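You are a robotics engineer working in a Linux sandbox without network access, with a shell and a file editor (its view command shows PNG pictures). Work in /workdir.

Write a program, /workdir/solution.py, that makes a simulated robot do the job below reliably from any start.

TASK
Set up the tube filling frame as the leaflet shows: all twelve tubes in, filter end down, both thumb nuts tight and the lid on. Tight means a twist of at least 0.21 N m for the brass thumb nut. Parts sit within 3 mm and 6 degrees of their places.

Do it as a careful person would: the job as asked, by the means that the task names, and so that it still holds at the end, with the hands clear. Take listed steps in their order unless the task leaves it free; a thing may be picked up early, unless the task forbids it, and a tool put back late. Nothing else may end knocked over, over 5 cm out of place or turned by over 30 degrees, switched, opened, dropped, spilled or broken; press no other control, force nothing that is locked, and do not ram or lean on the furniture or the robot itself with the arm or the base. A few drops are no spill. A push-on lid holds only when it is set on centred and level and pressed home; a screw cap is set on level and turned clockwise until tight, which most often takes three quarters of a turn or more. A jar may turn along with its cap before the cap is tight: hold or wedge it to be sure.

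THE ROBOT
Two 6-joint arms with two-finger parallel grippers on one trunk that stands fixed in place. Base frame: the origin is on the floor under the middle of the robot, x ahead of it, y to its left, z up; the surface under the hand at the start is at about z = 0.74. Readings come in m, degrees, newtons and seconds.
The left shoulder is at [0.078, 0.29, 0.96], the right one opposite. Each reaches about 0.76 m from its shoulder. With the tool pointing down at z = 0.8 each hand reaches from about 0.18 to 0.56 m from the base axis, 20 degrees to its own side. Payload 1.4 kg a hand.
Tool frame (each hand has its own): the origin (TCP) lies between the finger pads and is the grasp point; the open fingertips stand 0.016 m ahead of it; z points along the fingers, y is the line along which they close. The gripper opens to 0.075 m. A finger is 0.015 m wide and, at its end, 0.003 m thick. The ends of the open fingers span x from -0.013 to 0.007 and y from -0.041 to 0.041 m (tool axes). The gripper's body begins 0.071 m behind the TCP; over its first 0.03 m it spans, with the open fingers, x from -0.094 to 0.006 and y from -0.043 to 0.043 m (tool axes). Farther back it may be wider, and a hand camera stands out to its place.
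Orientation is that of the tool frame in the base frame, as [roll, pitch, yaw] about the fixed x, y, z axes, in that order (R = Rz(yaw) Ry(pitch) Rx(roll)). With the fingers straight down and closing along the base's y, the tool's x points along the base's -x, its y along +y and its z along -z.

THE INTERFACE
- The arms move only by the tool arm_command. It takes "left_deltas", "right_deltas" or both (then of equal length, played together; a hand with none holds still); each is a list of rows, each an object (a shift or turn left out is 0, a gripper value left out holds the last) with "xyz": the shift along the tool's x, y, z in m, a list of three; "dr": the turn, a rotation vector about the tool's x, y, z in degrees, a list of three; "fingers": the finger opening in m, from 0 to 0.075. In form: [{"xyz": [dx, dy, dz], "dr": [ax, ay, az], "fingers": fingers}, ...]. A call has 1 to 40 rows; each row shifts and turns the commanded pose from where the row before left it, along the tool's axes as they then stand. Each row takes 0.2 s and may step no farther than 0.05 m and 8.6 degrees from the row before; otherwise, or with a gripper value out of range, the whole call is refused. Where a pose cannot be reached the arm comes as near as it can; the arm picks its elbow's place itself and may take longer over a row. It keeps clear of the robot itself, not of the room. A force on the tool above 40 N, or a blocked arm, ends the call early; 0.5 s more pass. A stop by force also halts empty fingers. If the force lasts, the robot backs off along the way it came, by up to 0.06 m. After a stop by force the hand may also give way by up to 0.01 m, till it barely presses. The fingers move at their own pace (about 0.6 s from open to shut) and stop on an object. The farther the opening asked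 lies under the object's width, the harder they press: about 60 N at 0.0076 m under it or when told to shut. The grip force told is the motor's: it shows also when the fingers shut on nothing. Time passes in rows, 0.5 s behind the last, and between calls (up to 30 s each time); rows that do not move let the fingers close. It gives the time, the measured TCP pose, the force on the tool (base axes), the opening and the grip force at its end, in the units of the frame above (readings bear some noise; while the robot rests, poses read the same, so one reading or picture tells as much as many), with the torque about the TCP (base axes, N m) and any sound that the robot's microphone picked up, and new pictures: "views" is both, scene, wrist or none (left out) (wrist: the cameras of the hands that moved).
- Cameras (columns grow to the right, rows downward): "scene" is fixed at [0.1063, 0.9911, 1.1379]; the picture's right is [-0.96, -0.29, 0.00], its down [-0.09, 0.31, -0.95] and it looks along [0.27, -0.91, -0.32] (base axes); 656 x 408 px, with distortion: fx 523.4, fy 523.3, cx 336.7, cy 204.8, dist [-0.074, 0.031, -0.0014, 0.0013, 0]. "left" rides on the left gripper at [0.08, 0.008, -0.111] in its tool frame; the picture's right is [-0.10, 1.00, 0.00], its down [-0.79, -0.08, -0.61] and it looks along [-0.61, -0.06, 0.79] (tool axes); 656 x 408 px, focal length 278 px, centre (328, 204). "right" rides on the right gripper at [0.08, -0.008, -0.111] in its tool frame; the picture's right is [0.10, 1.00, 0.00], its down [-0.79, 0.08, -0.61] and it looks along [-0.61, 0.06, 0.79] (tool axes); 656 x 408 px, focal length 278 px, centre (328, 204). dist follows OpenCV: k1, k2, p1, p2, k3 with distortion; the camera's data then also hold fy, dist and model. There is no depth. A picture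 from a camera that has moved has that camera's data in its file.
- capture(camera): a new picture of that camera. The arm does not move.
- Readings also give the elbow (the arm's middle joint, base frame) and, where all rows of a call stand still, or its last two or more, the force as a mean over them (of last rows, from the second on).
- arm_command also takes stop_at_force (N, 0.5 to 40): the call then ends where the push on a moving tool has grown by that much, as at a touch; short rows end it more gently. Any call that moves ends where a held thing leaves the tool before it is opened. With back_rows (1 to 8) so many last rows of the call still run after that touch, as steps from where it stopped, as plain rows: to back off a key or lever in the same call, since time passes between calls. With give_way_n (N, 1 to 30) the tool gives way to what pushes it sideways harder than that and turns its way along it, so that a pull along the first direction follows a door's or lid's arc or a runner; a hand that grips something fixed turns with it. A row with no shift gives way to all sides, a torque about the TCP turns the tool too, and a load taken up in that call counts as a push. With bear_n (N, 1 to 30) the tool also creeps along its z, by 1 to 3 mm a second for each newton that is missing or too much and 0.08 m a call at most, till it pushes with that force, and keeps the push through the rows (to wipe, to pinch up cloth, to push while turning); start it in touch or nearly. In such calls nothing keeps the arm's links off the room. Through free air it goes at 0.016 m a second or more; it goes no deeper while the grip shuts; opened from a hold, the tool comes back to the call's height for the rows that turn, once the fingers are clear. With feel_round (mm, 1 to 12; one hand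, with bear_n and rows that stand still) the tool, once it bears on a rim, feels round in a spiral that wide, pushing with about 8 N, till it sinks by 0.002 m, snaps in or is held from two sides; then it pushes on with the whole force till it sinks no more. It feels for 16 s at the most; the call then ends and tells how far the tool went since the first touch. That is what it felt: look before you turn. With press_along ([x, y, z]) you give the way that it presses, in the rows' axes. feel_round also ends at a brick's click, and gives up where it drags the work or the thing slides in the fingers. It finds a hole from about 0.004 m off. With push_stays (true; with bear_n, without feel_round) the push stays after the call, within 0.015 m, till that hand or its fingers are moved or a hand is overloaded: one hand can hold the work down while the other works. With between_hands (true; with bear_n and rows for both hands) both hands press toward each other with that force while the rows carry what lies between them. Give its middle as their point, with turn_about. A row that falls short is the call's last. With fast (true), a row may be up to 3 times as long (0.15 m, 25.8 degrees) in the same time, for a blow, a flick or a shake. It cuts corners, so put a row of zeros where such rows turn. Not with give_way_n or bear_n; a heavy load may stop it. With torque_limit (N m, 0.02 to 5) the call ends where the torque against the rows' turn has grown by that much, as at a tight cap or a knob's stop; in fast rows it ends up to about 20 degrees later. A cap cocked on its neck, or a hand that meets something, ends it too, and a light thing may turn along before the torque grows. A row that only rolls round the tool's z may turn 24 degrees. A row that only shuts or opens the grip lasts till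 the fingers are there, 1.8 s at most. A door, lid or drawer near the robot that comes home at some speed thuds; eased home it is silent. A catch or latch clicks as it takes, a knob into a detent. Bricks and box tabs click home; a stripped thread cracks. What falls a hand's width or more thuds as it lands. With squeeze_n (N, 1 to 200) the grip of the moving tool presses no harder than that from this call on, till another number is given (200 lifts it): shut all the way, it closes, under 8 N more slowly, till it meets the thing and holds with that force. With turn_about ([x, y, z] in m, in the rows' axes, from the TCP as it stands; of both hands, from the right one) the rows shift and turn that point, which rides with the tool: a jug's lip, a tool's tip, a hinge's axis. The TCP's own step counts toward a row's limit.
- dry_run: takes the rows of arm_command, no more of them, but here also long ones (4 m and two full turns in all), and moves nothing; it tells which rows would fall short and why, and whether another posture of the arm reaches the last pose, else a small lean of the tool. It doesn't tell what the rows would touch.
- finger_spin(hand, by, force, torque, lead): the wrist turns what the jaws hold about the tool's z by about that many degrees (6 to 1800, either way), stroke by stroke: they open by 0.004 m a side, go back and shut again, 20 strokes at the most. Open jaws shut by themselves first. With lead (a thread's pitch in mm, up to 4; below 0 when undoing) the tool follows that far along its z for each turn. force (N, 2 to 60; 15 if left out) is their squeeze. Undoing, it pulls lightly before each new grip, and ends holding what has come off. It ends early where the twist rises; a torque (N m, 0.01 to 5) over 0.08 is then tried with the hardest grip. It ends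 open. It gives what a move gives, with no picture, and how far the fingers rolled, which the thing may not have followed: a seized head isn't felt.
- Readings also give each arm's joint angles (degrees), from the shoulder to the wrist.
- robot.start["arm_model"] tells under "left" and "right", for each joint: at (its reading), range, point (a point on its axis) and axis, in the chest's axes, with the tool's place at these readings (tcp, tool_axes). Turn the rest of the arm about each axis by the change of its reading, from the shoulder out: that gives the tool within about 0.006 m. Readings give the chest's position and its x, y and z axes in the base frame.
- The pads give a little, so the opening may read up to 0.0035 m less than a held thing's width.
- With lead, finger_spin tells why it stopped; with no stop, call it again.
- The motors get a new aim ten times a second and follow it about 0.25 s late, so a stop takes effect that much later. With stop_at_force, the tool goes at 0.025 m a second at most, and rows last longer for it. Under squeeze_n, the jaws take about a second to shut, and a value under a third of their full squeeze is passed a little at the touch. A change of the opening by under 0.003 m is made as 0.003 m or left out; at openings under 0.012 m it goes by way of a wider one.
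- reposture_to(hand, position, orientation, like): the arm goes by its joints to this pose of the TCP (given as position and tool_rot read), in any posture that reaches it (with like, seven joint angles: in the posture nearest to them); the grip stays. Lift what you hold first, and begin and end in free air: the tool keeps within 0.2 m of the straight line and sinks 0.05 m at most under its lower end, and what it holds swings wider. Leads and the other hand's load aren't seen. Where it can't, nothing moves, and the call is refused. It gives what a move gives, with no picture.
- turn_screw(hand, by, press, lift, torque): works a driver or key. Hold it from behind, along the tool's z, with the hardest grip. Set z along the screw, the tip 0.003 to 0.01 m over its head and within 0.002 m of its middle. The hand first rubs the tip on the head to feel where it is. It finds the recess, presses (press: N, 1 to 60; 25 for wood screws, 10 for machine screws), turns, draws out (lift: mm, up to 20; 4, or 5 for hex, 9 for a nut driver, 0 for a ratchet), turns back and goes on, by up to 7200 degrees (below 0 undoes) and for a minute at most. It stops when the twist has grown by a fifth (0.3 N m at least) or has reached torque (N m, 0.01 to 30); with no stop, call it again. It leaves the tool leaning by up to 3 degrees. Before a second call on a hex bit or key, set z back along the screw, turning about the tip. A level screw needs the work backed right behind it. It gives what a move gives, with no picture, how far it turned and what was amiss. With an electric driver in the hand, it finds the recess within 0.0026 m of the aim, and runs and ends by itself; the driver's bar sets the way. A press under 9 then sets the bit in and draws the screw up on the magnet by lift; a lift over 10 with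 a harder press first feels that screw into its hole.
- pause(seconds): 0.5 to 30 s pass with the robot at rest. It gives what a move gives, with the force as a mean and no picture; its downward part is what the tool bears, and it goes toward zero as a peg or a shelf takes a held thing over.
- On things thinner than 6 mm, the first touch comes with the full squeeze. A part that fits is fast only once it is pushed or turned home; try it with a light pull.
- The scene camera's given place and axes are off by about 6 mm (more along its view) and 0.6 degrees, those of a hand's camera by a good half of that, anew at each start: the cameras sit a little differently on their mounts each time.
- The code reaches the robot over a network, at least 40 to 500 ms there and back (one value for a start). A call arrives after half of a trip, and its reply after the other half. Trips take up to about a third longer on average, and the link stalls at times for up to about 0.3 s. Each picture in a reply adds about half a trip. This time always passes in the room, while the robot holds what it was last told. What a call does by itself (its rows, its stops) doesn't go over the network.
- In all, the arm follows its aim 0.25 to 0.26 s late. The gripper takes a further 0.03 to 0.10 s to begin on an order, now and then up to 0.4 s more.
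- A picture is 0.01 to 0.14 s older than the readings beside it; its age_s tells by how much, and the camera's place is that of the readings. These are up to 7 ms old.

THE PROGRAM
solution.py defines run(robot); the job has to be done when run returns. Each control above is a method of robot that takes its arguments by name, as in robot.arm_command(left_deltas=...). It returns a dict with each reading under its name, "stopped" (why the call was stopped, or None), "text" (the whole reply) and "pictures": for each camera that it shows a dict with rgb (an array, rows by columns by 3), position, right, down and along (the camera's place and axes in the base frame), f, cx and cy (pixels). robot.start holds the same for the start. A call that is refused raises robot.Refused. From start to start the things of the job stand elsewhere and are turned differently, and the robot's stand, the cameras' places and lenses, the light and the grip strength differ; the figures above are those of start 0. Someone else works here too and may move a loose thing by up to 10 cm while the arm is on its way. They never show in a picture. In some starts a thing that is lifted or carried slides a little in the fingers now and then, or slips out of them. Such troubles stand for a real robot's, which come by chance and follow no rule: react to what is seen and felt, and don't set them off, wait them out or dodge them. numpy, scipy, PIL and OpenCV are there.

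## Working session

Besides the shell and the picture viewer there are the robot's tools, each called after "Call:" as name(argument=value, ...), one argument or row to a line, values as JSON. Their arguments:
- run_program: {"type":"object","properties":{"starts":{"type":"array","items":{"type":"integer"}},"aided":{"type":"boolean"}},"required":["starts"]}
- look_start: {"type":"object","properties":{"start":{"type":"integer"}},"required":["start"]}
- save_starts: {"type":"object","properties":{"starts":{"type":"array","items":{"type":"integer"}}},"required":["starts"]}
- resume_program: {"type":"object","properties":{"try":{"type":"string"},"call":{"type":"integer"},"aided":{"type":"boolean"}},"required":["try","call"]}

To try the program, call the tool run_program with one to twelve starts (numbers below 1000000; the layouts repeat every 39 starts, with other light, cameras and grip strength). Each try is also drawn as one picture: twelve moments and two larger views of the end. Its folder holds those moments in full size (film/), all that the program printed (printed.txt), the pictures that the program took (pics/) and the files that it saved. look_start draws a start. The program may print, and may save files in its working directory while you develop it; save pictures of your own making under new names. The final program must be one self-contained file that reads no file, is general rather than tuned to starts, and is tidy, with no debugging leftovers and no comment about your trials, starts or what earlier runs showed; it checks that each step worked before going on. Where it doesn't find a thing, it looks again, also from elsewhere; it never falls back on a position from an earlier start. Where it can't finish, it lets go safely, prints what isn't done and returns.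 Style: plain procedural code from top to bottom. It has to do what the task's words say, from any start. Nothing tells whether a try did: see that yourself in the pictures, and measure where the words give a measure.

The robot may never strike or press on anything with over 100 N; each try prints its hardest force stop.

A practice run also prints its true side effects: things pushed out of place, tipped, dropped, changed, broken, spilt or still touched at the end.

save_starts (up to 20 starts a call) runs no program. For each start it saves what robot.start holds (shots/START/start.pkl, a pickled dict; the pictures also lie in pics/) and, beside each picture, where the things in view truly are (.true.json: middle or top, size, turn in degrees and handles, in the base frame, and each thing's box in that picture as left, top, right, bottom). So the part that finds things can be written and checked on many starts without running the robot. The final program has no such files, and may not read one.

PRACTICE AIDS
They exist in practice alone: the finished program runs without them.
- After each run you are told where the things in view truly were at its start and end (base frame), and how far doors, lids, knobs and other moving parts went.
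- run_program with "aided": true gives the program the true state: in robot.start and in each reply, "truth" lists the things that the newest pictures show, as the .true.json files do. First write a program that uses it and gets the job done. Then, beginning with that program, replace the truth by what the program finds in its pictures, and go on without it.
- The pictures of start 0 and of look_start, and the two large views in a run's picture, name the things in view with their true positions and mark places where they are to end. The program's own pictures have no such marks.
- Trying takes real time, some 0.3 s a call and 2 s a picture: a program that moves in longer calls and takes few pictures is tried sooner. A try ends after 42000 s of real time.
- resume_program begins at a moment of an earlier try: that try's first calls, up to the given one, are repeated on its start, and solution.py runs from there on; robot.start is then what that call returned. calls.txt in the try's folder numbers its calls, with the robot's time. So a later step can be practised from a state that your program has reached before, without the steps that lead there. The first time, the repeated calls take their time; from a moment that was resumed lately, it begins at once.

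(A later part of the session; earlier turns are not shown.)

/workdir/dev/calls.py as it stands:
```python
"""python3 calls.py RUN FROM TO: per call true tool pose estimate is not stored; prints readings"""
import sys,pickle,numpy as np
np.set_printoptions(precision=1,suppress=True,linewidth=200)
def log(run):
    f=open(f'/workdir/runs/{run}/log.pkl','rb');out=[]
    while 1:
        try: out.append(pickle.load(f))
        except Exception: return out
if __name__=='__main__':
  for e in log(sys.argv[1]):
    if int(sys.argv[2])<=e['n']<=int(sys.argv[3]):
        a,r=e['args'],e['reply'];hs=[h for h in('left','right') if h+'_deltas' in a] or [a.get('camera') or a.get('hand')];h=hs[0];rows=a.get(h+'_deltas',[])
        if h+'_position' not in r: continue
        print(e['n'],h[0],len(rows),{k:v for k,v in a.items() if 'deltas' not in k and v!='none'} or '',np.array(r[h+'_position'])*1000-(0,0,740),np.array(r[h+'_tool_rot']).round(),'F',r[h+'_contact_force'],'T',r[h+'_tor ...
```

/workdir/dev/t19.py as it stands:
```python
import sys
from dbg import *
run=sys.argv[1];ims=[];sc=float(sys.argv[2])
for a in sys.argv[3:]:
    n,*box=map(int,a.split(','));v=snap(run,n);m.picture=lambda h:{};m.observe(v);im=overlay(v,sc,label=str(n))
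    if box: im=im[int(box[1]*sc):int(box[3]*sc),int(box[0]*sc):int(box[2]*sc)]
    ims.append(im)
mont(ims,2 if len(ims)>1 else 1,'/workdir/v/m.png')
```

Call:
run_program(
  starts=[722,761,800,268,274,237,241,244,248,250,256,270],
  aided=true,
)

```text
start 722: the program ran to its end; ended at 1127 s after 390 calls; force stops 0; side effects: none; picture: runs/045_start722/film.png
truly, at the start (base frame, m): filling frame base middle [0.613, 0.108, 0.816], turned -174.0 degrees; red rubber pad middle [0.657, 0.412, 0.744], turned 106.0 degrees; white tube block middle [0.547, 0.213, 0.755], turned 179.0 degrees; cork-tipped tube middle [0.464, 0.492, 0.796], turned -76.0 degrees; cork-tipped tube middle [0.472, 0.461, 0.796], turned -76.0 degrees; cork-tipped tube middle [0.48, 0.43, 0.796], turned -76.0 degrees; cork-tipped tube middle [0.488, 0.399, 0.796], turned -76.0 degrees; cork-tipped tube middle [0.496, 0.368, 0.796], turned -76.0 degrees; cork-tipped tube middle [0.504, 0.337, 0.796], turned -76.0 degrees; cork-tipped tube middle [0.429, 0.483, 0.796], turned -76.0 degrees; cork-tipped tube middle [0.437, 0.452, 0.796], turned -76.0 degrees; cork-tipped tube middle [0.445, 0.421, 0.796], turned -76.0 degrees; cork-tipped tube middle [0.453, 0.39, 0.796], turned -76.0 degrees; cork-tipped tube middle [0.461, 0.359, 0.796], turned -76.0 degrees; cork-tipped tube middle [0.469, 0.328, 0.796], turned -76.0 degrees; black sleeve middle [0.419, 0.071, 0.775], turned -29.0 degrees
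truly, at the end (base frame, m): filling frame base middle [0.613, 0.108, 0.816], turned -174.0 degrees; red rubber pad middle [0.657, 0.412, 0.744], turned 106.0 degrees; white tube block middle [0.547, 0.213, 0.755], turned 179.0 degrees; cork-tipped tube middle [0.464, 0.492, 0.796], turned -76.0 degrees; cork-tipped tube middle [0.472, 0.461, 0.796], turned -76.0 degrees; cork-tipped tube middle [0.48, 0.43, 0.796], turned -76.0 degrees; cork-tipped tube middle [0.488, 0.399, 0.796], turned -76.0 degrees; cork-tipped tube middle [0.496, 0.368, 0.796], turned -76.0 degrees; cork-tipped tube middle [0.504, 0.337, 0.796], turned -76.0 degrees; cork-tipped tube middle [0.429, 0.483, 0.796], turned -76.0 degrees; cork-tipped tube middle [0.437, 0.452, 0.796], turned -76.0 degrees; cork-tipped tube middle [0.445, 0.421, 0.796], turned -76.0 degrees; cork-tipped tube middle [0.453, 0.39, 0.796], turned -76.0 degrees; cork-tipped tube middle [0.461, 0.359, 0.796], turned -76.0 degrees; cork-tipped tube middle [0.469, 0.328, 0.796], turned -76.0 degrees; black sleeve middle [0.419, 0.071, 0.775], turned -29.0 degrees
11 11 11 11 11 11 11 11 11 11 11 11 11 11 11 11 11 11
FAILED experiment over
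done to ['survey'] 390 calls 1127 s 181 cpu 2 retries 356 MB

start 761: the program ran to its end; ended at 865 s after 370 calls; force stops 0; side effects: none; picture: runs/045_start761/film.png
truly, at the start (base frame, m): filling frame base middle [0.613, 0.108, 0.816], turned -174.0 degrees; red rubber pad middle [0.657, 0.412, 0.744], turned 106.0 degrees; white tube block middle [0.547, 0.213, 0.755], turned 179.0 degrees; cork-tipped tube middle [0.464, 0.492, 0.796], turned -76.0 degrees; cork-tipped tube middle [0.472, 0.461, 0.796], turned -76.0 degrees; cork-tipped tube middle [0.48, 0.43, 0.796], turned -76.0 degrees; cork-tipped tube middle [0.488, 0.399, 0.796], turned -76.0 degrees; cork-tipped tube middle [0.496, 0.368, 0.796], turned -76.0 degrees; cork-tipped tube middle [0.504, 0.337, 0.796], turned -76.0 degrees; cork-tipped tube middle [0.429, 0.483, 0.796], turned -76.0 degrees; cork-tipped tube middle [0.437, 0.452, 0.796], turned -76.0 degrees; cork-tipped tube middle [0.445, 0.421, 0.796], turned -76.0 degrees; cork-tipped tube middle [0.453, 0.39, 0.796], turned -76.0 degrees; cork-tipped tube middle [0.461, 0.359, 0.796], turned -76.0 degrees; cork-tipped tube middle [0.469, 0.328, 0.796], turned -76.0 degrees; black sleeve middle [0.419, 0.071, 0.775], turned -29.0 degrees
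truly, at the end (base frame, m): filling frame base middle [0.613, 0.108, 0.816], turned -174.0 degrees; red rubber pad middle [0.657, 0.412, 0.744], turned 106.0 degrees; white tube block middle [0.547, 0.213, 0.755], turned 179.0 degrees; cork-tipped tube middle [0.464, 0.492, 0.796], turned -76.0 degrees; cork-tipped tube middle [0.472, 0.461, 0.796], turned -76.0 degrees; cork-tipped tube middle [0.48, 0.43, 0.796], turned -76.0 degrees; cork-tipped tube middle [0.488, 0.399, 0.796], turned -76.0 degrees; cork-tipped tube middle [0.496, 0.368, 0.796], turned -76.0 degrees; cork-tipped tube middle [0.504, 0.337, 0.796], turned -76.0 degrees; cork-tipped tube middle [0.429, 0.483, 0.796], turned -76.0 degrees; cork-tipped tube middle [0.437, 0.452, 0.796], turned -76.0 degrees; cork-tipped tube middle [0.445, 0.421, 0.796], turned -76.0 degrees; cork-tipped tube middle [0.453, 0.39, 0.796], turned -76.0 degrees; cork-tipped tube middle [0.461, 0.359, 0.796], turned -76.0 degrees; cork-tipped tube middle [0.469, 0.328, 0.796], turned -76.0 degrees; black sleeve middle [0.419, 0.071, 0.775], turned -29.0 degrees
11 11 11 11 11 11 11 11 11 11 11 11 11 11 11 11 11 11
FAILED experiment over
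done to ['survey'] 370 calls 864 s 29 cpu 0 retries 373 MB

start 800: the program ran to its end; ended at 698 s after 363 calls; force stops 0; side effects: none; picture: runs/045_start800/film.png
truly, at the start (base frame, m): filling frame base middle [0.613, 0.108, 0.816], turned -174.0 degrees; red rubber pad middle [0.657, 0.412, 0.744], turned 106.0 degrees; white tube block middle [0.547, 0.213, 0.755], turned 179.0 degrees; cork-tipped tube middle [0.464, 0.492, 0.796], turned -76.0 degrees; cork-tipped tube middle [0.472, 0.461, 0.796], turned -76.0 degrees; cork-tipped tube middle [0.48, 0.43, 0.796], turned -76.0 degrees; cork-tipped tube middle [0.488, 0.399, 0.796], turned -76.0 degrees; cork-tipped tube middle [0.496, 0.368, 0.796], turned -76.0 degrees; cork-tipped tube middle [0.504, 0.337, 0.796], turned -76.0 degrees; cork-tipped tube middle [0.429, 0.483, 0.796], turned -76.0 degrees; cork-tipped tube middle [0.437, 0.452, 0.796], turned -76.0 degrees; cork-tipped tube middle [0.445, 0.421, 0.796], turned -76.0 degrees; cork-tipped tube middle [0.453, 0.39, 0.796], turned -76.0 degrees; cork-tipped tube middle [0.461, 0.359, 0.796], turned -76.0 degrees; cork-tipped tube middle [0.469, 0.328, 0.796], turned -76.0 degrees; black sleeve middle [0.419, 0.071, 0.775], turned -29.0 degrees
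truly, at the end (base frame, m): filling frame base middle [0.613, 0.108, 0.816], turned -174.0 degrees; red rubber pad middle [0.657, 0.412, 0.744], turned 106.0 degrees; white tube block middle [0.547, 0.213, 0.755], turned 179.0 degrees; cork-tipped tube middle [0.464, 0.492, 0.796], turned -76.0 degrees; cork-tipped tube middle [0.472, 0.461, 0.796], turned -76.0 degrees; cork-tipped tube middle [0.48, 0.43, 0.796], turned -76.0 degrees; cork-tipped tube middle [0.488, 0.399, 0.796], turned -76.0 degrees; cork-tipped tube middle [0.496, 0.368, 0.796], turned -76.0 degrees; cork-tipped tube middle [0.504, 0.337, 0.796], turned -76.0 degrees; cork-tipped tube middle [0.429, 0.483, 0.796], turned -76.0 degrees; cork-tipped tube middle [0.437, 0.452, 0.796], turned -76.0 degrees; cork-tipped tube middle [0.445, 0.421, 0.796], turned -76.0 degrees; cork-tipped tube middle [0.453, 0.39, 0.796], turned -76.0 degrees; cork-tipped tube middle [0.461, 0.359, 0.796], turned -76.0 degrees; cork-tipped tube middle [0.469, 0.328, 0.796], turned -76.0 degrees; black sleeve middle [0.419, 0.071, 0.775], turned -29.0 degrees
11 11 11 11 11 11 11 11 11 11 11 11 11 11 11 11 11 11
FAILED experiment over
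done to ['survey'] 363 calls 698 s 28 cpu 0 retries 355 MB

start 268: the program ran to its end; ended at 1627 s after 682 calls; force stops 0; side effects: none; picture: runs/045_start268/film.png
truly, at the start (base frame, m): filling frame base middle [0.511, 0.193, 0.816], turned 26.0 degrees; red rubber pad middle [0.621, 0.476, 0.744], turned 87.0 degrees; white tube block middle [0.504, 0.463, 0.755], turned -103.0 degrees; cork-tipped tube middle [0.367, 0.517, 0.796], turned -93.0 degrees; cork-tipped tube middle [0.365, 0.485, 0.796], turned -93.0 degrees; cork-tipped tube middle [0.364, 0.453, 0.796], turned -93.0 degrees; cork-tipped tube middle [0.362, 0.421, 0.796], turned -93.0 degrees; cork-tipped tube middle [0.36, 0.389, 0.796], turned -93.0 degrees; cork-tipped tube middle [0.359, 0.357, 0.796], turned -93.0 degrees; cork-tipped tube middle [0.331, 0.519, 0.796], turned -93.0 degrees; cork-tipped tube middle [0.329, 0.487, 0.796], turned -93.0 degrees; cork-tipped tube middle [0.328, 0.455, 0.796], turned -93.0 degrees; cork-tipped tube middle [0.326, 0.423, 0.796], turned -93.0 degrees; cork-tipped tube middle [0.324, 0.391, 0.796], turned -93.0 degrees; cork-tipped tube middle [0.323, 0.359, 0.796], turned -93.0 degrees; black sleeve middle [0.341, 0.267, 0.775], turned 36.0 degrees
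truly, at the end (base frame, m): filling frame base middle [0.4, 0.122, 0.816], turned 38.0 degrees; red rubber pad middle [0.4, 0.122, 0.76], turned 38.0 degrees; white tube block middle [0.4, 0.121, 0.779], turned -142.0 degrees; cork-tipped tube middle [0.336, 0.089, 0.814], turned -172.0 degrees; cork-tipped tube middle [0.358, 0.106, 0.814], turned -127.0 degrees; cork-tipped tube middle [0.354, 0.067, 0.814], turned -66.0 degrees; cork-tipped tube middle [0.376, 0.084, 0.814], turned -66.0 degrees; cork-tipped tube middle [0.424, 0.158, 0.814], turned -112.0 degrees; cork-tipped tube middle [0.42, 0.119, 0.814], turned -90.0 degrees; cork-tipped tube middle [0.38, 0.123, 0.814], turned 159.0 degrees; cork-tipped tube middle [0.402, 0.141, 0.814], turned -126.0 degrees; cork-tipped tube middle [0.398, 0.102, 0.814], turned -66.0 degrees; cork-tipped tube middle [0.446, 0.176, 0.814], turned -141.0 degrees; cork-tipped tube middle [0.442, 0.136, 0.814], turned -67.0 degrees; cork-tipped tube middle [0.464, 0.154, 0.814], turned -112.0 degrees; black sleeve middle [0.487, 0.192, 0.829], turned 30.0 degrees
done to ['lid'] 682 calls 1627 s 67 cpu 2 retries 357 MB

start 274: the program ran to its end; ended at 1562 s after 718 calls; force stops 0; side effects: none; picture: runs/045_start274/film.png
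truly, at the start (base frame, m): filling frame base middle [0.406, 0.12, 0.816], turned -12.0 degrees; red rubber pad middle [0.622, 0.27, 0.744], turned -90.0 degrees; white tube block middle [0.449, 0.402, 0.755], turned -99.0 degrees; cork-tipped tube middle [0.318, 0.404, 0.796], turned -81.0 degrees; cork-tipped tube middle [0.323, 0.372, 0.796], turned -81.0 degrees; cork-tipped tube middle [0.328, 0.34, 0.796], turned -81.0 degrees; cork-tipped tube middle [0.332, 0.309, 0.796], turned -81.0 degrees; cork-tipped tube middle [0.337, 0.277, 0.796], turned -81.0 degrees; cork-tipped tube middle [0.342, 0.246, 0.796], turned -81.0 degrees; cork-tipped tube middle [0.283, 0.398, 0.796], turned -81.0 degrees; cork-tipped tube middle [0.287, 0.367, 0.796], turned -81.0 degrees; cork-tipped tube middle [0.292, 0.335, 0.796], turned -81.0 degrees; cork-tipped tube middle [0.297, 0.303, 0.796], turned -81.0 degrees; cork-tipped tube middle [0.302, 0.272, 0.796], turned -81.0 degrees; cork-tipped tube middle [0.306, 0.24, 0.796], turned -81.0 degrees; black sleeve middle [0.427, -0.294, 0.775], turned 18.0 degrees
truly, at the end (base frame, m): filling frame base middle [0.383, 0.069, 0.816], turned 9.0 degrees; red rubber pad middle [0.383, 0.069, 0.76], turned -171.0 degrees; white tube block middle [0.383, 0.069, 0.779], turned -171.0 degrees; cork-tipped tube middle [0.34, 0.077, 0.814], turned 175.0 degrees; cork-tipped tube middle [0.344, 0.049, 0.814], turned -96.0 degrees; cork-tipped tube middle [0.394, 0.085, 0.814], turned -88.0 degrees; cork-tipped tube middle [0.367, 0.081, 0.814], turned -65.0 degrees; cork-tipped tube middle [0.316, 0.045, 0.814], turned -96.0 degrees; cork-tipped tube middle [0.312, 0.072, 0.814], turned -160.0 degrees; cork-tipped tube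 middle [0.399, 0.058, 0.814], turned -98.0 degrees; cork-tipped tube middle [0.427, 0.062, 0.814], turned -102.0 degrees; cork-tipped tube middle [0.454, 0.067, 0.814], turned -131.0 degrees; cork-tipped tube middle [0.45, 0.094, 0.814], turned -171.0 degrees; cork-tipped tube middle [0.422, 0.09, 0.814], turned -80.0 degrees; cork-tipped tube middle [0.372, 0.053, 0.814], turned -96.0 degrees; black sleeve middle [0.273, 0.051, 0.829], turned 137.0 degrees
done to ['lid'] 718 calls 1562 s 62 cpu 0 retries 372 MB

start 237: the program ran to its end; ended at 1707 s after 718 calls; force stops 0; side effects: none; picture: runs/045_start237/film.png
truly, at the start (base frame, m): filling frame base middle [0.531, 0.087, 0.816], turned -93.0 degrees; red rubber pad middle [0.652, 0.332, 0.744], turned 94.0 degrees; white tube block middle [0.503, 0.415, 0.755], turned -79.0 degrees; cork-tipped tube middle [0.366, 0.454, 0.796], turned -85.0 degrees; cork-tipped tube middle [0.368, 0.422, 0.796], turned -85.0 degrees; cork-tipped tube middle [0.371, 0.39, 0.796], turned -85.0 degrees; cork-tipped tube middle [0.374, 0.359, 0.796], turned -85.0 degrees; cork-tipped tube middle [0.377, 0.327, 0.796], turned -85.0 degrees; cork-tipped tube middle [0.38, 0.295, 0.796], turned -85.0 degrees; cork-tipped tube middle [0.33, 0.451, 0.796], turned -85.0 degrees; cork-tipped tube middle [0.333, 0.419, 0.796], turned -85.0 degrees; cork-tipped tube middle [0.335, 0.387, 0.796], turned -85.0 degrees; cork-tipped tube middle [0.338, 0.355, 0.796], turned -85.0 degrees; cork-tipped tube middle [0.341, 0.324, 0.796], turned -85.0 degrees; cork-tipped tube middle [0.344, 0.292, 0.796], turned -85.0 degrees; black sleeve middle [0.441, 0.136, 0.775], turned 148.0 degrees
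truly, at the end (base frame, m): filling frame base middle [0.411, 0.06, 0.816], turned -132.0 degrees; red rubber pad middle [0.411, 0.06, 0.76], turned 48.0 degrees; white tube block middle [0.411, 0.06, 0.779], turned 48.0 degrees; cork-tipped tube middle [0.372, 0.038, 0.814], turned -72.0 degrees; cork-tipped tube middle [0.353, 0.017, 0.814], turned -148.0 degrees; cork-tipped tube middle [0.391, 0.059, 0.814], turned -127.0 degrees; cork-tipped tube middle [0.429, 0.1, 0.814], turned -117.0 degrees; cork-tipped tube middle [0.447, 0.121, 0.814], turned -132.0 degrees; cork-tipped tube middle [0.41, 0.08, 0.814], turned -117.0 degrees; cork-tipped tube middle [0.393, 0.019, 0.814], turned -72.0 degrees; cork-tipped tube middle [0.374, -0.001, 0.814], turned -147.0 degrees; cork-tipped tube middle [0.412, 0.04, 0.814], turned 153.0 degrees; cork-tipped tube middle [0.449, 0.081, 0.814], turned 168.0 degrees; cork-tipped tube middle [0.468, 0.102, 0.814], turned -117.0 degrees; cork-tipped tube middle [0.431, 0.061, 0.814], turned -117.0 degrees; black sleeve middle [0.335, -0.023, 0.829], turned 129.0 degrees
done to ['lid'] 718 calls 1707 s 69 cpu 2 retries 372 MB

start 241: the program ran to its end; ended at 1733 s after 813 calls; force stops 1, the hardest at 40 N; side effects: none; picture: runs/045_start241/film.png
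truly, at the start (base frame, m): filling frame base middle [0.555, -0.039, 0.816], turned -2.0 degrees; red rubber pad middle [0.698, 0.208, 0.744], turned 84.0 degrees; white tube block middle [0.546, 0.282, 0.755], turned -89.0 degrees; cork-tipped tube middle [0.418, 0.297, 0.796], turned -96.0 degrees; cork-tipped tube middle [0.415, 0.265, 0.796], turned -96.0 degrees; cork-tipped tube middle [0.411, 0.233, 0.796], turned -96.0 degrees; cork-tipped tube middle [0.408, 0.202, 0.796], turned -96.0 degrees; cork-tipped tube middle [0.405, 0.17, 0.796], turned -96.0 degrees; cork-tipped tube middle [0.401, 0.138, 0.796], turned -96.0 degrees; cork-tipped tube middle [0.383, 0.301, 0.796], turned -96.0 degrees; cork-tipped tube middle [0.379, 0.269, 0.796], turned -96.0 degrees; cork-tipped tube middle [0.376, 0.237, 0.796], turned -96.0 degrees; cork-tipped tube middle [0.372, 0.205, 0.796], turned -96.0 degrees; cork-tipped tube middle [0.369, 0.174, 0.796], turned -96.0 degrees; cork-tipped tube middle [0.365, 0.142, 0.796], turned -96.0 degrees; black sleeve middle [0.414, 0.065, 0.775], turned 148.0 degrees
truly, at the end (base frame, m): filling frame base middle [0.452, -0.053, 0.816], turned -18.0 degrees; red rubber pad middle [0.451, -0.053, 0.76], turned 163.0 degrees; white tube block middle [0.451, -0.052, 0.779], turned -18.0 degrees; cork-tipped tube middle [0.407, -0.053, 0.814], turned -138.0 degrees; cork-tipped tube middle [0.434, -0.061, 0.814], turned -123.0 degrees; cork-tipped tube middle [0.442, -0.035, 0.814], turned -107.0 degrees; cork-tipped tube middle [0.415, -0.026, 0.814], turned -123.0 degrees; cork-tipped tube middle [0.381, -0.044, 0.814], turned -122.0 degrees; cork-tipped tube middle [0.389, -0.018, 0.814], turned -92.0 degrees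; cork-tipped tube middle [0.487, -0.078, 0.814], turned -137.0 degrees; cork-tipped tube middle [0.514, -0.087, 0.814], turned -124.0 degrees; cork-tipped tube middle [0.523, -0.06, 0.814], turned -137.0 degrees; cork-tipped tube middle [0.495, -0.051, 0.814], turned -123.0 degrees; cork-tipped tube middle [0.46, -0.07, 0.814], turned -167.0 degrees; cork-tipped tube middle [0.469, -0.043, 0.814], turned -123.0 degrees; black sleeve middle [0.558, -0.086, 0.829], turned 151.0 degrees
FAILED the fingers met 0 mm instead of the nut
done to ['tight nut 1'] 813 calls 1733 s 80 cpu 7 retries 357 MB

start 244: the program ran to its end; ended at 1788 s after 829 calls; force stops 0; side effects: none; picture: runs/045_start244/film.png
truly, at the start (base frame, m): filling frame base middle [0.515, -0.004, 0.816], turned -87.0 degrees; red rubber pad middle [0.656, 0.322, 0.744], turned 101.0 degrees; white tube block middle [0.479, 0.308, 0.755], turned -91.0 degrees; cork-tipped tube middle [0.351, 0.28, 0.796], turned -91.0 degrees; cork-tipped tube middle [0.35, 0.248, 0.796], turned -91.0 degrees; cork-tipped tube middle [0.35, 0.216, 0.796], turned -91.0 degrees; cork-tipped tube middle [0.349, 0.184, 0.796], turned -91.0 degrees; cork-tipped tube middle [0.348, 0.152, 0.796], turned -91.0 degrees; cork-tipped tube middle [0.348, 0.12, 0.796], turned -91.0 degrees; cork-tipped tube middle [0.315, 0.281, 0.796], turned -91.0 degrees; cork-tipped tube middle [0.314, 0.249, 0.796], turned -91.0 degrees; cork-tipped tube middle [0.314, 0.217, 0.796], turned -91.0 degrees; cork-tipped tube middle [0.313, 0.185, 0.796], turned -91.0 degrees; cork-tipped tube middle [0.312, 0.153, 0.796], turned -91.0 degrees; cork-tipped tube middle [0.312, 0.121, 0.796], turned -91.0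 degrees; black sleeve middle [0.436, -0.061, 0.775], turned -76.0 degrees
truly, at the end (base frame, m): filling frame base middle [0.417, -0.02, 0.816], turned -123.0 degrees; red rubber pad middle [0.417, -0.02, 0.76], turned 57.0 degrees; white tube block middle [0.417, -0.02, 0.779], turned -123.0 degrees; cork-tipped tube middle [0.468, 0.031, 0.814], turned -108.0 degrees; cork-tipped tube middle [0.367, -0.07, 0.814], turned -124.0 degrees; cork-tipped tube middle [0.382, -0.047, 0.814], turned -139.0 degrees; cork-tipped tube middle [0.413, 0.0, 0.814], turned -124.0 degrees; cork-tipped tube middle [0.429, 0.023, 0.814], turned -124.0 degrees; cork-tipped tube middle [0.444, 0.046, 0.814], turned -109.0 degrees; cork-tipped tube middle [0.39, -0.086, 0.814], turned -139.0 degrees; cork-tipped tube middle [0.406, -0.062, 0.814], turned -138.0 degrees; cork-tipped tube middle [0.421, -0.039, 0.814], turned -138.0 degrees; cork-tipped tube middle [0.436, -0.016, 0.814], turned -139.0 degrees; cork-tipped tube middle [0.452, 0.008, 0.814], turned -124.0 degrees; cork-tipped tube middle [0.397, -0.024, 0.814], turned -108.0 degrees; black sleeve middle [0.355, -0.113, 0.829], turned -71.0 degrees
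done to ['lid'] 829 calls 1788 s 76 cpu 0 retries 390 MB

start 248: the program ran to its end; ended at 1687 s after 762 calls; force stops 0; side effects: none; picture: runs/045_start248/film.png
truly, at the start (base frame, m): filling frame base middle [0.59, 0.1, 0.816], turned -105.0 degrees; red rubber pad middle [0.779, 0.487, 0.744], turned 137.0 degrees; white tube block middle [0.593, 0.438, 0.755], turned -84.0 degrees; cork-tipped tube middle [0.47, 0.469, 0.796], turned -79.0 degrees; cork-tipped tube middle [0.477, 0.438, 0.796], turned -79.0 degrees; cork-tipped tube middle [0.483, 0.407, 0.796], turned -79.0 degrees; cork-tipped tube middle [0.489, 0.375, 0.796], turned -79.0 degrees; cork-tipped tube middle [0.495, 0.344, 0.796], turned -79.0 degrees; cork-tipped tube middle [0.502, 0.312, 0.796], turned -79.0 degrees; cork-tipped tube middle [0.435, 0.462, 0.796], turned -79.0 degrees; cork-tipped tube middle [0.441, 0.431, 0.796], turned -79.0 degrees; cork-tipped tube middle [0.448, 0.399, 0.796], turned -79.0 degrees; cork-tipped tube middle [0.454, 0.368, 0.796], turned -79.0 degrees; cork-tipped tube middle [0.46, 0.337, 0.796], turned -79.0 degrees; cork-tipped tube middle [0.466, 0.305, 0.796], turned -79.0 degrees; black sleeve middle [0.507, -0.151, 0.775], turned -138.0 degrees
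truly, at the end (base frame, m): filling frame base middle [0.416, 0.062, 0.816], turned -92.0 degrees; red rubber pad middle [0.416, 0.062, 0.76], turned 88.0 degrees; white tube block middle [0.416, 0.062, 0.779], turned -92.0 degrees; cork-tipped tube middle [0.404, 0.132, 0.814], turned -107.0 degrees; cork-tipped tube middle [0.432, 0.131, 0.814], turned 178.0 degrees; cork-tipped tube middle [0.431, 0.103, 0.814], turned -107.0 degrees; cork-tipped tube middle [0.401, 0.048, 0.814], turned -107.0 degrees; cork-tipped tube middle [0.402, 0.076, 0.814], turned 178.0 degrees; cork-tipped tube middle [0.403, 0.104, 0.814], turned -122.0 degrees; cork-tipped tube middle [0.43, 0.075, 0.814], turned -137.0 degrees; cork-tipped tube middle [0.429, 0.047, 0.814], turned -92.0 degrees; cork-tipped tube middle [0.428, 0.019, 0.814], turned -168.0 degrees; cork-tipped tube middle [0.427, -0.009, 0.814], turned -137.0 degrees; cork-tipped tube middle [0.4, -0.008, 0.814], turned -107.0 degrees; cork-tipped tube middle [0.4, 0.02, 0.814], turned -107.0 degrees; black sleeve middle [0.412, -0.051, 0.829], turned -132.0 degrees
done to ['lid'] 762 calls 1687 s 75 cpu 0 retries 372 MB

start 250: the program ran to its end; ended at 1841 s after 759 calls; force stops 0; side effects: none; picture: runs/045_start250/film.png
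truly, at the start (base frame, m): filling frame base middle [0.515, 0.161, 0.816], turned -12.0 degrees; red rubber pad middle [0.64, 0.477, 0.744], turned -40.0 degrees; white tube block middle [0.468, 0.404, 0.755], turned -93.0 degrees; cork-tipped tube middle [0.368, 0.462, 0.796], turned -101.0 degrees; cork-tipped tube middle [0.362, 0.43, 0.796], turned -101.0 degrees; cork-tipped tube middle [0.356, 0.399, 0.796], turned -101.0 degrees; cork-tipped tube middle [0.35, 0.367, 0.796], turned -101.0 degrees; cork-tipped tube middle [0.344, 0.336, 0.796], turned -101.0 degrees; cork-tipped tube middle [0.338, 0.304, 0.796], turned -101.0 degrees; cork-tipped tube middle [0.332, 0.468, 0.796], turned -101.0 degrees; cork-tipped tube middle [0.326, 0.437, 0.796], turned -101.0 degrees; cork-tipped tube middle [0.321, 0.405, 0.796], turned -101.0 degrees; cork-tipped tube middle [0.315, 0.374, 0.796], turned -101.0 degrees; cork-tipped tube middle [0.309, 0.342, 0.796], turned -101.0 degrees; cork-tipped tube middle [0.303, 0.311, 0.796], turned -101.0 degrees; black sleeve middle [0.3, 0.096, 0.775], turned 101.0 degrees
truly, at the end (base frame, m): filling frame base middle [0.429, 0.171, 0.816], turned -6.0 degrees; red rubber pad middle [0.429, 0.171, 0.76], turned -6.0 degrees; white tube block middle [0.429, 0.171, 0.779], turned 174.0 degrees; cork-tipped tube middle [0.361, 0.193, 0.814], turned -141.0 degrees; cork-tipped tube middle [0.358, 0.165, 0.814], turned -126.0 degrees; cork-tipped tube middle [0.386, 0.162, 0.814], turned -126.0 degrees; cork-tipped tube middle [0.416, 0.186, 0.814], turned -91.0 degrees; cork-tipped tube middle [0.445, 0.183, 0.814], turned -97.0 degrees; cork-tipped tube middle [0.472, 0.18, 0.814], turned -88.0 degrees; cork-tipped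 tube middle [0.388, 0.189, 0.814], turned -112.0 degrees; cork-tipped tube middle [0.413, 0.159, 0.814], turned 174.0 degrees; cork-tipped tube middle [0.442, 0.155, 0.814], turned -111.0 degrees; cork-tipped tube middle [0.469, 0.152, 0.814], turned -108.0 degrees; cork-tipped tube middle [0.5, 0.177, 0.814], turned -112.0 degrees; cork-tipped tube middle [0.497, 0.149, 0.814], turned -127.0 degrees; black sleeve middle [0.54, 0.158, 0.829], turned 131.0 degrees
done to ['lid'] 759 calls 1841 s 68 cpu 1 retries 373 MB

start 256: the program ran to its end; ended at 2451 s after 1036 calls; force stops 0; side effects: none; picture: runs/045_start256/film.png
truly, at the start (base frame, m): filling frame base middle [0.525, 0.098, 0.816], turned 175.0 degrees; red rubber pad middle [0.749, 0.286, 0.744], turned -76.0 degrees; white tube block middle [0.616, 0.332, 0.755], turned -80.0 degrees; cork-tipped tube middle [0.5, 0.356, 0.796], turned -105.0 degrees; cork-tipped tube middle [0.492, 0.325, 0.796], turned -105.0 degrees; cork-tipped tube middle [0.484, 0.294, 0.796], turned -105.0 degrees; cork-tipped tube middle [0.475, 0.263, 0.796], turned -105.0 degrees; cork-tipped tube middle [0.467, 0.232, 0.796], turned -105.0 degrees; cork-tipped tube middle [0.459, 0.201, 0.796], turned -105.0 degrees; cork-tipped tube middle [0.465, 0.365, 0.796], turned -105.0 degrees; cork-tipped tube middle [0.457, 0.334, 0.796], turned -105.0 degrees; cork-tipped tube middle [0.449, 0.303, 0.796], turned -105.0 degrees; cork-tipped tube middle [0.441, 0.272, 0.796], turned -105.0 degrees; cork-tipped tube middle [0.433, 0.241, 0.796], turned -105.0 degrees; cork-tipped tube middle [0.424, 0.21, 0.796], turned -105.0 degrees; black sleeve middle [0.466, -0.06, 0.775], turned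 -36.0 degrees
truly, at the end (base frame, m): filling frame base middle [0.428, -0.051, 0.816], turned -92.0 degrees; red rubber pad middle [0.428, -0.051, 0.76], turned -92.0 degrees; white tube block middle [0.428, -0.051, 0.779], turned -92.0 degrees; cork-tipped tube middle [0.417, 0.02, 0.814], turned 163.0 degrees; cork-tipped tube middle [0.416, -0.009, 0.814], turned 169.0 degrees; cork-tipped tube middle [0.445, 0.018, 0.814], turned -168.0 degrees; cork-tipped tube middle [0.414, -0.036, 0.814], turned -92.0 degrees; cork-tipped tube middle [0.444, -0.01, 0.814], turned -168.0 degrees; cork-tipped tube middle [0.414, -0.065, 0.814], turned 178.0 degrees; cork-tipped tube middle [0.413, -0.093, 0.814], turned -108.0 degrees; cork-tipped tube middle [0.44, -0.094, 0.814], turned -152.0 degrees; cork-tipped tube middle [0.439, -0.122, 0.814], turned -137.0 degrees; cork-tipped tube middle [0.411, -0.12, 0.814], turned -123.0 degrees; black sleeve middle [0.432, 0.06, 0.829], turned -32.0 degrees; black sleeve middle [0.423, -0.163, 0.829], turned -26.0 degrees; funnel tray middle [0.428, -0.051, 0.877], turned 88.0 degrees
done to ['lid'] 1036 calls 2451 s 100 cpu 1 retries 358 MB

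start 270: the program ran to its end; ended at 2224 s after 917 calls; force stops 0; side effects: none; picture: runs/045_start270/film.png
truly, at the start (base frame, m): filling frame base middle [0.551, -0.001, 0.816], turned -72.0 degrees; red rubber pad middle [0.776, 0.224, 0.744], turned -112.0 degrees; white tube block middle [0.641, 0.343, 0.755], turned -84.0 degrees; cork-tipped tube middle [0.525, 0.344, 0.796], turned -98.0 degrees; cork-tipped tube middle [0.52, 0.313, 0.796], turned -98.0 degrees; cork-tipped tube middle [0.516, 0.281, 0.796], turned -98.0 degrees; cork-tipped tube middle [0.511, 0.249, 0.796], turned -98.0 degrees; cork-tipped tube middle [0.507, 0.217, 0.796], turned -98.0 degrees; cork-tipped tube middle [0.503, 0.186, 0.796], turned -98.0 degrees; cork-tipped tube middle [0.489, 0.349, 0.796], turned -98.0 degrees; cork-tipped tube middle [0.485, 0.318, 0.796], turned -98.0 degrees; cork-tipped tube middle [0.48, 0.286, 0.796], turned -98.0 degrees; cork-tipped tube middle [0.476, 0.254, 0.796], turned -98.0 degrees; cork-tipped tube middle [0.471, 0.222, 0.796], turned -98.0 degrees; cork-tipped tube middle [0.467, 0.191, 0.796], turned -98.0 degrees; black sleeve middle [0.442, -0.036, 0.775], turned 52.0 degrees
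truly, at the end (base frame, m): filling frame base middle [0.464, 0.004, 0.816], turned -91.0 degrees; red rubber pad middle [0.463, 0.004, 0.76], turned -91.0 degrees; white tube block middle [0.464, 0.004, 0.779], turned -91.0 degrees; cork-tipped tube middle [0.451, 0.075, 0.814], turned -106.0 degrees; cork-tipped tube middle [0.451, 0.047, 0.814], turned -91.0 degrees; cork-tipped tube middle [0.45, 0.018, 0.814], turned -92.0 degrees; cork-tipped tube middle [0.449, -0.01, 0.814], turned -106.0 degrees; cork-tipped tube middle [0.478, 0.018, 0.814], turned -166.0 degrees; cork-tipped tube middle [0.449, -0.038, 0.814], turned -91.0 degrees; cork-tipped tube middle [0.449, -0.066, 0.814], turned -106.0 degrees; cork-tipped tube middle [0.476, -0.066, 0.814], turned -136.0 degrees; cork-tipped tube middle [0.477, -0.038, 0.814], turned -121.0 degrees; cork-tipped tube middle [0.478, -0.01, 0.814], turned -136.0 degrees; black sleeve middle [0.466, 0.116, 0.829], turned 58.0 degrees; black sleeve middle [0.462, -0.107, 0.829], turned -27.0 degrees; funnel tray middle [0.464, 0.005, 0.877], turned 89.0 degrees
done to ['lid'] 917 calls 2224 s 90 cpu 1 retries 391 MB
```

```bash
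cd /workdir; n=$(grep -n "persist advance nut 1" runs/045_start241/trace.txt | head -1 | cut -d: -f1); sed -n "$n,\$p" runs/045_start241/trace.txt | grep -vE "see [lr] [0-9]+ bad: +$" | grep -vE " stroke " | cut -c1-170 | head -120
```

```text
c573 p199 t1161  persist advance nut 1
c573 p199 t1161   pick right nut 1 (<5,-0,33>,<5,-0,33>)
c575 p200 t1168     see r 6 bad: t10 t8 
c579 p200 t1175    grip right nut 1
c580 p200 t1178     = None open 27.3 grip 16.3 F [-8.2, -2.0, 0.4] T [0.01, -0.07, 0.01]
c582 p201 t1182     see r 5 bad: t10 t8  held nut 1 ok [ 596.3 -187.7   93.6]
c582 p201 t1182   put_in_frame right nut 1
c584 p202 t1192     see r 14 bad: tray  held nut 1 ok [340.8 -26.6 169. ]
c585 p202 t1195    thread right nut 1 <112,0,141>
c587 p203 t1196      see r 15 bad:   held nut 1 ok [340.8 -21.9 155.4]
c587 p203 t1196     watch_over right nut 1 <112,0,141>
c588 p204 t1202       see l 17 bad:   held nut 1 ok [341.3 -20.8 155. ]
c590 p205 t1203      see r 15 bad:   held nut 1 ok [337.6 -23.  153.9]
c592 p206 t1204      see r 15 bad:   held nut 1 ok [337.8 -22.3 155.1]
c592 p206 t1204      err nut [-0.3  0.5  3.2] side 0.6 top 3.2 F [-1.1 -0.4 -3.7]
c593 p207 t1207      see r 15 bad:   held nut 1 ok [338.7 -22.4 143.5]
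c593 p207 t1207     watch_over right nut 1 <112,0,141>
c594 p208 t1207       see l 17 bad:   held nut 1 ok [338.5 -22.6 143.6]
c594 p208 t1207      err nut [-0.  -0.2 -8.3] side 0.2 top -8.3 F [ 1.  -0.3  0.9]
c594 p208 t1207     err nut [-0.  -0.2 -8.3] side 0.2 top -8.3 F [ 1.  -0.3  0.9]
c595 p208 t1209    let_go right nut 1 base <338,-22,142> #6
c597 p209 t1213  persist advance nut 2
c597 p209 t1213   pick right nut 2 (<-3,5,33>,<-3,5,33>)
c603 p210 t1226    grip right nut 2
c604 p210 t1229     = None open 27.5 grip 16.1 F [-0.3, 0.0, 2.8] T [-0.05, 0.09, -0.03]
c606 p211 t1233     see r 18 bad:   held nut 2 ok [ 504.9 -178.4   86.8]
c606 p211 t1233   put_in_frame right nut 2
c607 p212 t1238     see r 3 bad:   held nut 2 ok [550.1 -94.8 177.3]
c608 p212 t1241    thread right nut 2 <-112,0,141>
c611 p213 t1242      see r 4 bad:   held nut 2 ok [550.5 -92.6 154.3]
c611 p213 t1242     watch_over right nut 2 <-112,0,141>
c612 p214 t1246       see l 19 bad:   held nut 2 ok [550.9 -92.4 154.2]
c618 p215 t1250      see r 4 bad:   held nut 2 ok [550.5 -94.  153.9]
c624 p216 t1255      see r 4 bad:   held nut 2 ok [549.5 -94.4 153.1]
c630 p217 t1260      see r 4 bad:   held nut 2 ok [548.1 -94.9 151.4]
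c634 p217 t1264      err nut [1.  0.2 3.9] side 1.0 top 3.9 F [ 6.7 -0.5  0.2]
c635 p218 t1267      see r 5 bad:   held nut 2 ok [550.6 -93.8 142.7]
c635 p218 t1267     watch_over right nut 2 <-112,0,141>
c636 p219 t1267       see l 19 bad:   held nut 2 ok [550.9 -93.6 142.6]
c636 p219 t1267      err nut [ 0.1 -0.1 -9.1] side 0.1 top -9.1 F [ 4.7 -0.4  5.3]
c636 p219 t1267     err nut [ 0.1 -0.1 -9.1] side 0.1 top -9.1 F [ 4.7 -0.4  5.3]
c637 p219 t1269    let_go right nut 2 base <551,-94,142> #6
c639 p220 t1272  persist tighten nut 1
c639 p220 t1272   tighten nut 1
c642 p221 t1283     see r 6 bad: pad t4 
c650 p222 t1296     grip right nut 1 False
c651 p222 t1299      = None open 27.3 grip 16.9 F [4.0, 4.2, -0.7] T [-0.13, 0.08, -0.04]
c653 p222 t1307     = (np.float64(3.4), '0.07') open 39.2 G 0.1 F [2.0, 1.5, -0.8] T [-0.03, 0.02, 0.01]
c655 p223 t1315     grip right nut 1 False
c656 p223 t1318      = None open 27.5 grip 16.8 F [-1.3, -3.4, -0.1] T [0.04, -0.16, -0.02]
c658 p223 t1326     = (np.float64(3.4), '0.05') open 39.6 G 0.1 F [0.2, -0.2, -1.9] T [-0.04, 0.0, 0.04]
c660 p224 t1334     grip right nut 1 False
c661 p224 t1336      = None open 27.3 grip 16.9 F [3.0, 2.9, 0.1] T [-0.1, -0.02, 0.03]
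c663 p224 t1344     = (np.float64(3.4), '0.07') open 39.4 G 0.0 F [0.6, 1.6, -1.9] T [-0.02, -0.05, 0.03]
c665 p225 t1352     grip right nut 1 False
c666 p225 t1355      = None open 27.3 grip 16.1 F [-0.6, -1.8, -0.1] T [0.03, -0.14, 0.0]
c668 p225 t1363     = (np.float64(3.4), '0.02') open 39.2 G 0.1 F [2.1, 1.8, -0.7] T [-0.03, -0.02, 0.03]
c670 p226 t1371     grip right nut 1 False
c671 p226 t1374      = None open 27.5 grip 16.7 F [-0.2, -0.8, -0.2] T [0.03, -0.02, -0.01]
c673 p226 t1382     = (np.float64(3.4), '0.03') open 39.4 G 0.0 F [0.9, 1.0, -1.8] T [-0.06, -0.07, 0.04]
c675 p227 t1391     grip right nut 1 False
c676 p227 t1394      = None open 27.3 grip 16.8 F [0.8, -0.1, -0.1] T [-0.04, -0.08, 0.02]
c678 p227 t1402     = (np.float64(3.4), '0.05') open 39.4 G 0.1 F [3.4, 2.7, -0.3] T [-0.05, 0.01, 0.03]
c680 p228 t1410     grip right nut 1 False
c681 p228 t1413      = None open 27.3 grip 16.4 F [0.2, -0.1, -0.2] T [-0.06, -0.07, 0.0]
c683 p228 t1420     = (np.float64(3.4), '0.03') open 39.2 G 0.0 F [5.0, 4.1, 0.9] T [-0.06, 0.02, 0.03]
c685 p229 t1428     grip right nut 1 False
c686 p229 t1431      = None open 27.5 grip 16.7 F [-1.2, -1.5, -0.9] T [0.02, -0.09, 0.02]
c688 p229 t1439     = (np.float64(3.4), '0.08') open 39.4 G 0.2 F [2.9, 2.7, 0.2] T [-0.07, 0.03, 0.01]
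c690 p230 t1447     grip right nut 1 False
c691 p230 t1450      = None open 27.3 grip 16.3 F [-0.4, 0.3, 0.4] T [-0.07, -0.08, 0.03]
c693 p230 t1458     = (np.float64(3.4), '0.05') open 39.4 G 0.1 F [4.4, 4.1, 0.4] T [-0.08, 0.02, 0.06]
c695 p231 t1466     grip right nut 1 False
c696 p231 t1469      = None open 27.3 grip 17.0 F [-3.5, -5.3, 0.2] T [0.04, -0.15, 0.07]
c698 p231 t1477     = (np.float64(3.4), '0.04') open 39.2 G 0.1 F [3.9, 2.6, -0.2] T [-0.05, 0.01, 0.08]
c700 p232 t1485     grip right nut 1 False
c701 p232 t1488      = None open 27.3 grip 16.2 F [-1.2, -1.2, -0.2] T [-0.01, -0.14, -0.02]
c703 p232 t1496     = (np.float64(3.4), '0.06') open 39.4 G 0.0 F [3.2, 2.6, 1.2] T [-0.03, -0.01, 0.04]
c705 p233 t1504     grip right nut 1 False
c706 p233 t1507      = None open 27.5 grip 16.2 F [0.8, 1.5, 0.0] T [-0.02, -0.02, 0.02]
c708 p233 t1516     = (np.float64(3.4), '0.18') open 38.5 G 0.2 F [1.6, 1.1, -0.6] T [-0.05, 0.03, 0.02]
c710 p234 t1524     grip right nut 1 True
c711 p234 t1526      = None open 26.8 grip 55.5 F [-0.5, -1.3, -0.2] T [-0.06, -0.08, 0.04]
c715 p234 t1534     = (np.float64(0.3), '0.33 0.49 0.48') open 38.7 G 0.0 F [-2.0, -2.3, -0.5] T [0.03, 0.01, 0.03]
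c716 p235 t1538     see r 12 bad: nut2 pad 
c717 p235 t1540  persist tighten nut 2
c717 p235 t1540   tighten nut 2
c722 p237 t1551      see r 9 bad: nut1 nut2 t11 t12 t4 t8 t9 tray 
c723 p237 t1552     grip right nut 2 False
c724 p237 t1555      = None open 27.5 grip 16.6 F [0.0, 0.0, 0.6] T [-0.03, -0.12, -0.01]
c726 p237 t1561     = (np.float64(1.9), '0.02') open 38.5 G 0.1 F [-8.4, -3.6, -3.0] T [-0.02, -0.04, 0.01]
c727 p238 t1566      see r 4 bad: base block nut1 nut2 s2 t10 t11 t12 t4 t6 t8 t9 tray 
c732 p238 t1571     grip right nut 2 False
c733 p238 t1574      = None open 27.3 grip 16.5 F [-3.5, -0.8, 0.7] T [-0.01, -0.13, -0.03]
c735 p238 t1580       ! heard: thud
c735 p238 t1580     = (np.float64(2.0), '-0.01') open 39.2 G 0.1 F [8.6, 3.6, 1.4] T [-0.03, -0.08, 0.02]
c736 p239 t1584     detect ({}) base [444.5 -57.9] 130 ()
c736 p239 t1584      = 0
c736 p239 t1584     detect ({}) rack [397.5 215.6] 130 ()
c736 p239 t1584      = 0
c736 p239 t1584      see r 2 bad: base block nut1 nut2 rack s1 s2 t10 t11 t12 t2 t3 t4 t8 t9 tray 
c738 p239 t1588     grip right nut 2 False
c740 p239 t1593      RAISE the fingers met 1 mm instead of the nut
c740 p239 t1593   PRINT Trying again: the fingers met 1 mm instead of the 
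c740 p239 t1593   recover
c742 p239 t1596   locate base
c742 p239 t1596    confirm base
c744 p240 t1601      see r 14 bad: nut2 
c744 p240 t1601   tighten nut 2
c746 p241 t1605     see r 2 bad: nut2 
c750 p242 t1613     detect ({}) base [444.5 -57.9] 130 ()
c750 p242 t1613      = 0
c750 p242 t1613      see r 1 bad: base block nut1 nut2 pad rack s1 s2 t10 t11 t12 t3 t4 t8 t9 tray 
c752 p242 t1615     grip right nut 2 False
c754 p242 t1621      RAISE the fingers met 0 mm instead of the nut
c754 p242 t1621   PRINT Trying again: the fingers met 0 mm instead of the 
c754 p242 t1621   recover
c756 p242 t1624   locate base
c756 p242 t1624    confirm base
c759 p244 t1629      see r 19 bad: nut2 
```

```bash
cd /workdir/dev; export PYTHONPATH=.:$PYTHONPATH; python3 t19.py 045_start241 0.8 235 236 237 238 239 240; python3 calls.py 045_start241 717 736 | cut -c1-220; grep -n "force on\|stopped" ../runs/045_start241/trace.txt | cut -c1-200
```

```text
717 r 6  [337.8  -1.1 214.2] [ 178.    7. -139.] F [-5.0, -4.8, -2.6] T [0.07, 0.02, -0.04] o38.7 0.1 
718 r 10 {'views': 'wrist'} [554.5 -77.8 238. ] [ 178.   32. -157.] F [-8.3, -3.6, -2.5] T [-0.06, -0.02, -0.02] o38.7 0.0 
719 r 8  [553.8 -76.7 205.4] [ 178.   31. -157.] F [8.0, 2.8, 1.4] T [-0.09, 0.03, 0.0] o38.7 0.1 
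720 r 1  [552.6 -78.  204.6] [ 178.   31. -157.] F [7.1, 3.4, 1.2] T [-0.07, 0.05, -0.02] o38.7 0.2 
721 r 6  [554.2 -77.6 193.3] [ 178.   31. -157.] F [4.6, 2.2, 0.4] T [-0.03, 0.03, 0.01] o38.7 0.1 
722 r 12 {'views': 'wrist'} [558.9 -81.3 194.2] [-174.   30.  -99.] F [-7.9, -2.0, -1.1] T [0.0, -0.06, 0.01] o38.7 0.0 
723 r 1  [560.6 -81.4 192.9] [-175.   30.  -99.] F [3.4, 0.5, 2.1] T [-0.03, -0.04, -0.05] o38.9 0.8 
724 r 6 {'squeeze_n': 20} [563.5 -82.  190.4] [-174.   30.  -98.] F [0.0, 0.0, 0.6] T [-0.03, -0.12, -0.01] o27.5 16.6 
725 r 18 {'torque_limit': 0.55} [559.9 -71.7 196.2] [170.  28. 144.] F [-8.2, -4.3, -2.9] T [-0.02, -0.04, 0.02] o27.5 17.2 
726 r 3  [555.2 -75.  195. ] [172.  27. 144.] F [-8.4, -3.6, -3.0] T [-0.02, -0.04, 0.01] o38.5 0.1 
727 r 19 {'views': 'wrist'} [559.9 -79.4 191.3] [-174.   31.  -98.] F [-7.8, -2.1, -2.7] T [-0.02, -0.03, -0.05] o38.5 0.3 
728 r 1  [558.9 -79.3 196.4] [-174.   31.  -98.] F [-4.2, -0.9, -2.4] T [-0.01, -0.07, -0.02] o38.5 0.4 
729 r 1  [560.2 -78.4 190.8] [-175.   31.  -98.] F [-7.3, -2.2, -3.7] T [0.0, -0.05, -0.01] o38.5 0.3 
730 r 1  [560.6 -78.9 196.2] [-174.   31.  -98.] F [-6.6, -2.6, -2.2] T [0.02, -0.05, 0.03] o38.5 0.2 
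731 r 1  [558.7 -81.1 186.7] [-175.   30.  -98.] F [9.0, 3.5, 0.8] T [-0.1, 0.02, -0.03] o38.5 0.2 
732 r 2  [560.7 -79.2 201. ] [-174.   31.  -98.] F [-7.5, -2.0, -2.2] T [-0.02, -0.06, -0.01] o38.5 0.1 
733 r 6 {'squeeze_n': 20} [562.6 -79.5 197.3] [-173.   31.  -97.] F [-3.5, -0.8, 0.7] T [-0.01, -0.13, -0.03] o27.3 16.5 
734 r 18 {'torque_limit': 0.55} [567.4 -75.4 194.5] [170.  30. 143.] F [-6.0, -4.7, -1.0] T [-0.05, -0.08, -0.01] o27.3 17.2 
735 r 3  [555.5 -74.7 183.9] [173.  27. 144.] F [8.6, 3.6, 1.4] T [-0.03, -0.08, 0.02] o39.2 0.1 
736 r 19 {'views': 'wrist'} [555.1 -78.5 191.2] [-176.   30.  -99.] F [1.1, 0.5, -2.3] T [-0.05, -0.03, -0.04] o39.2 0.0 
427:c535 p189 t1101      ! stopped in row 7 (right hand): the force on the tool passed its limit at 40 N 
428:c535 p189 t1101    RAISE stopped in row 7 (right hand): the force on the tool passed its limit 
429:c535 p189 t1101   PRINT Trying again: stopped in row 7 (right hand): the f
```

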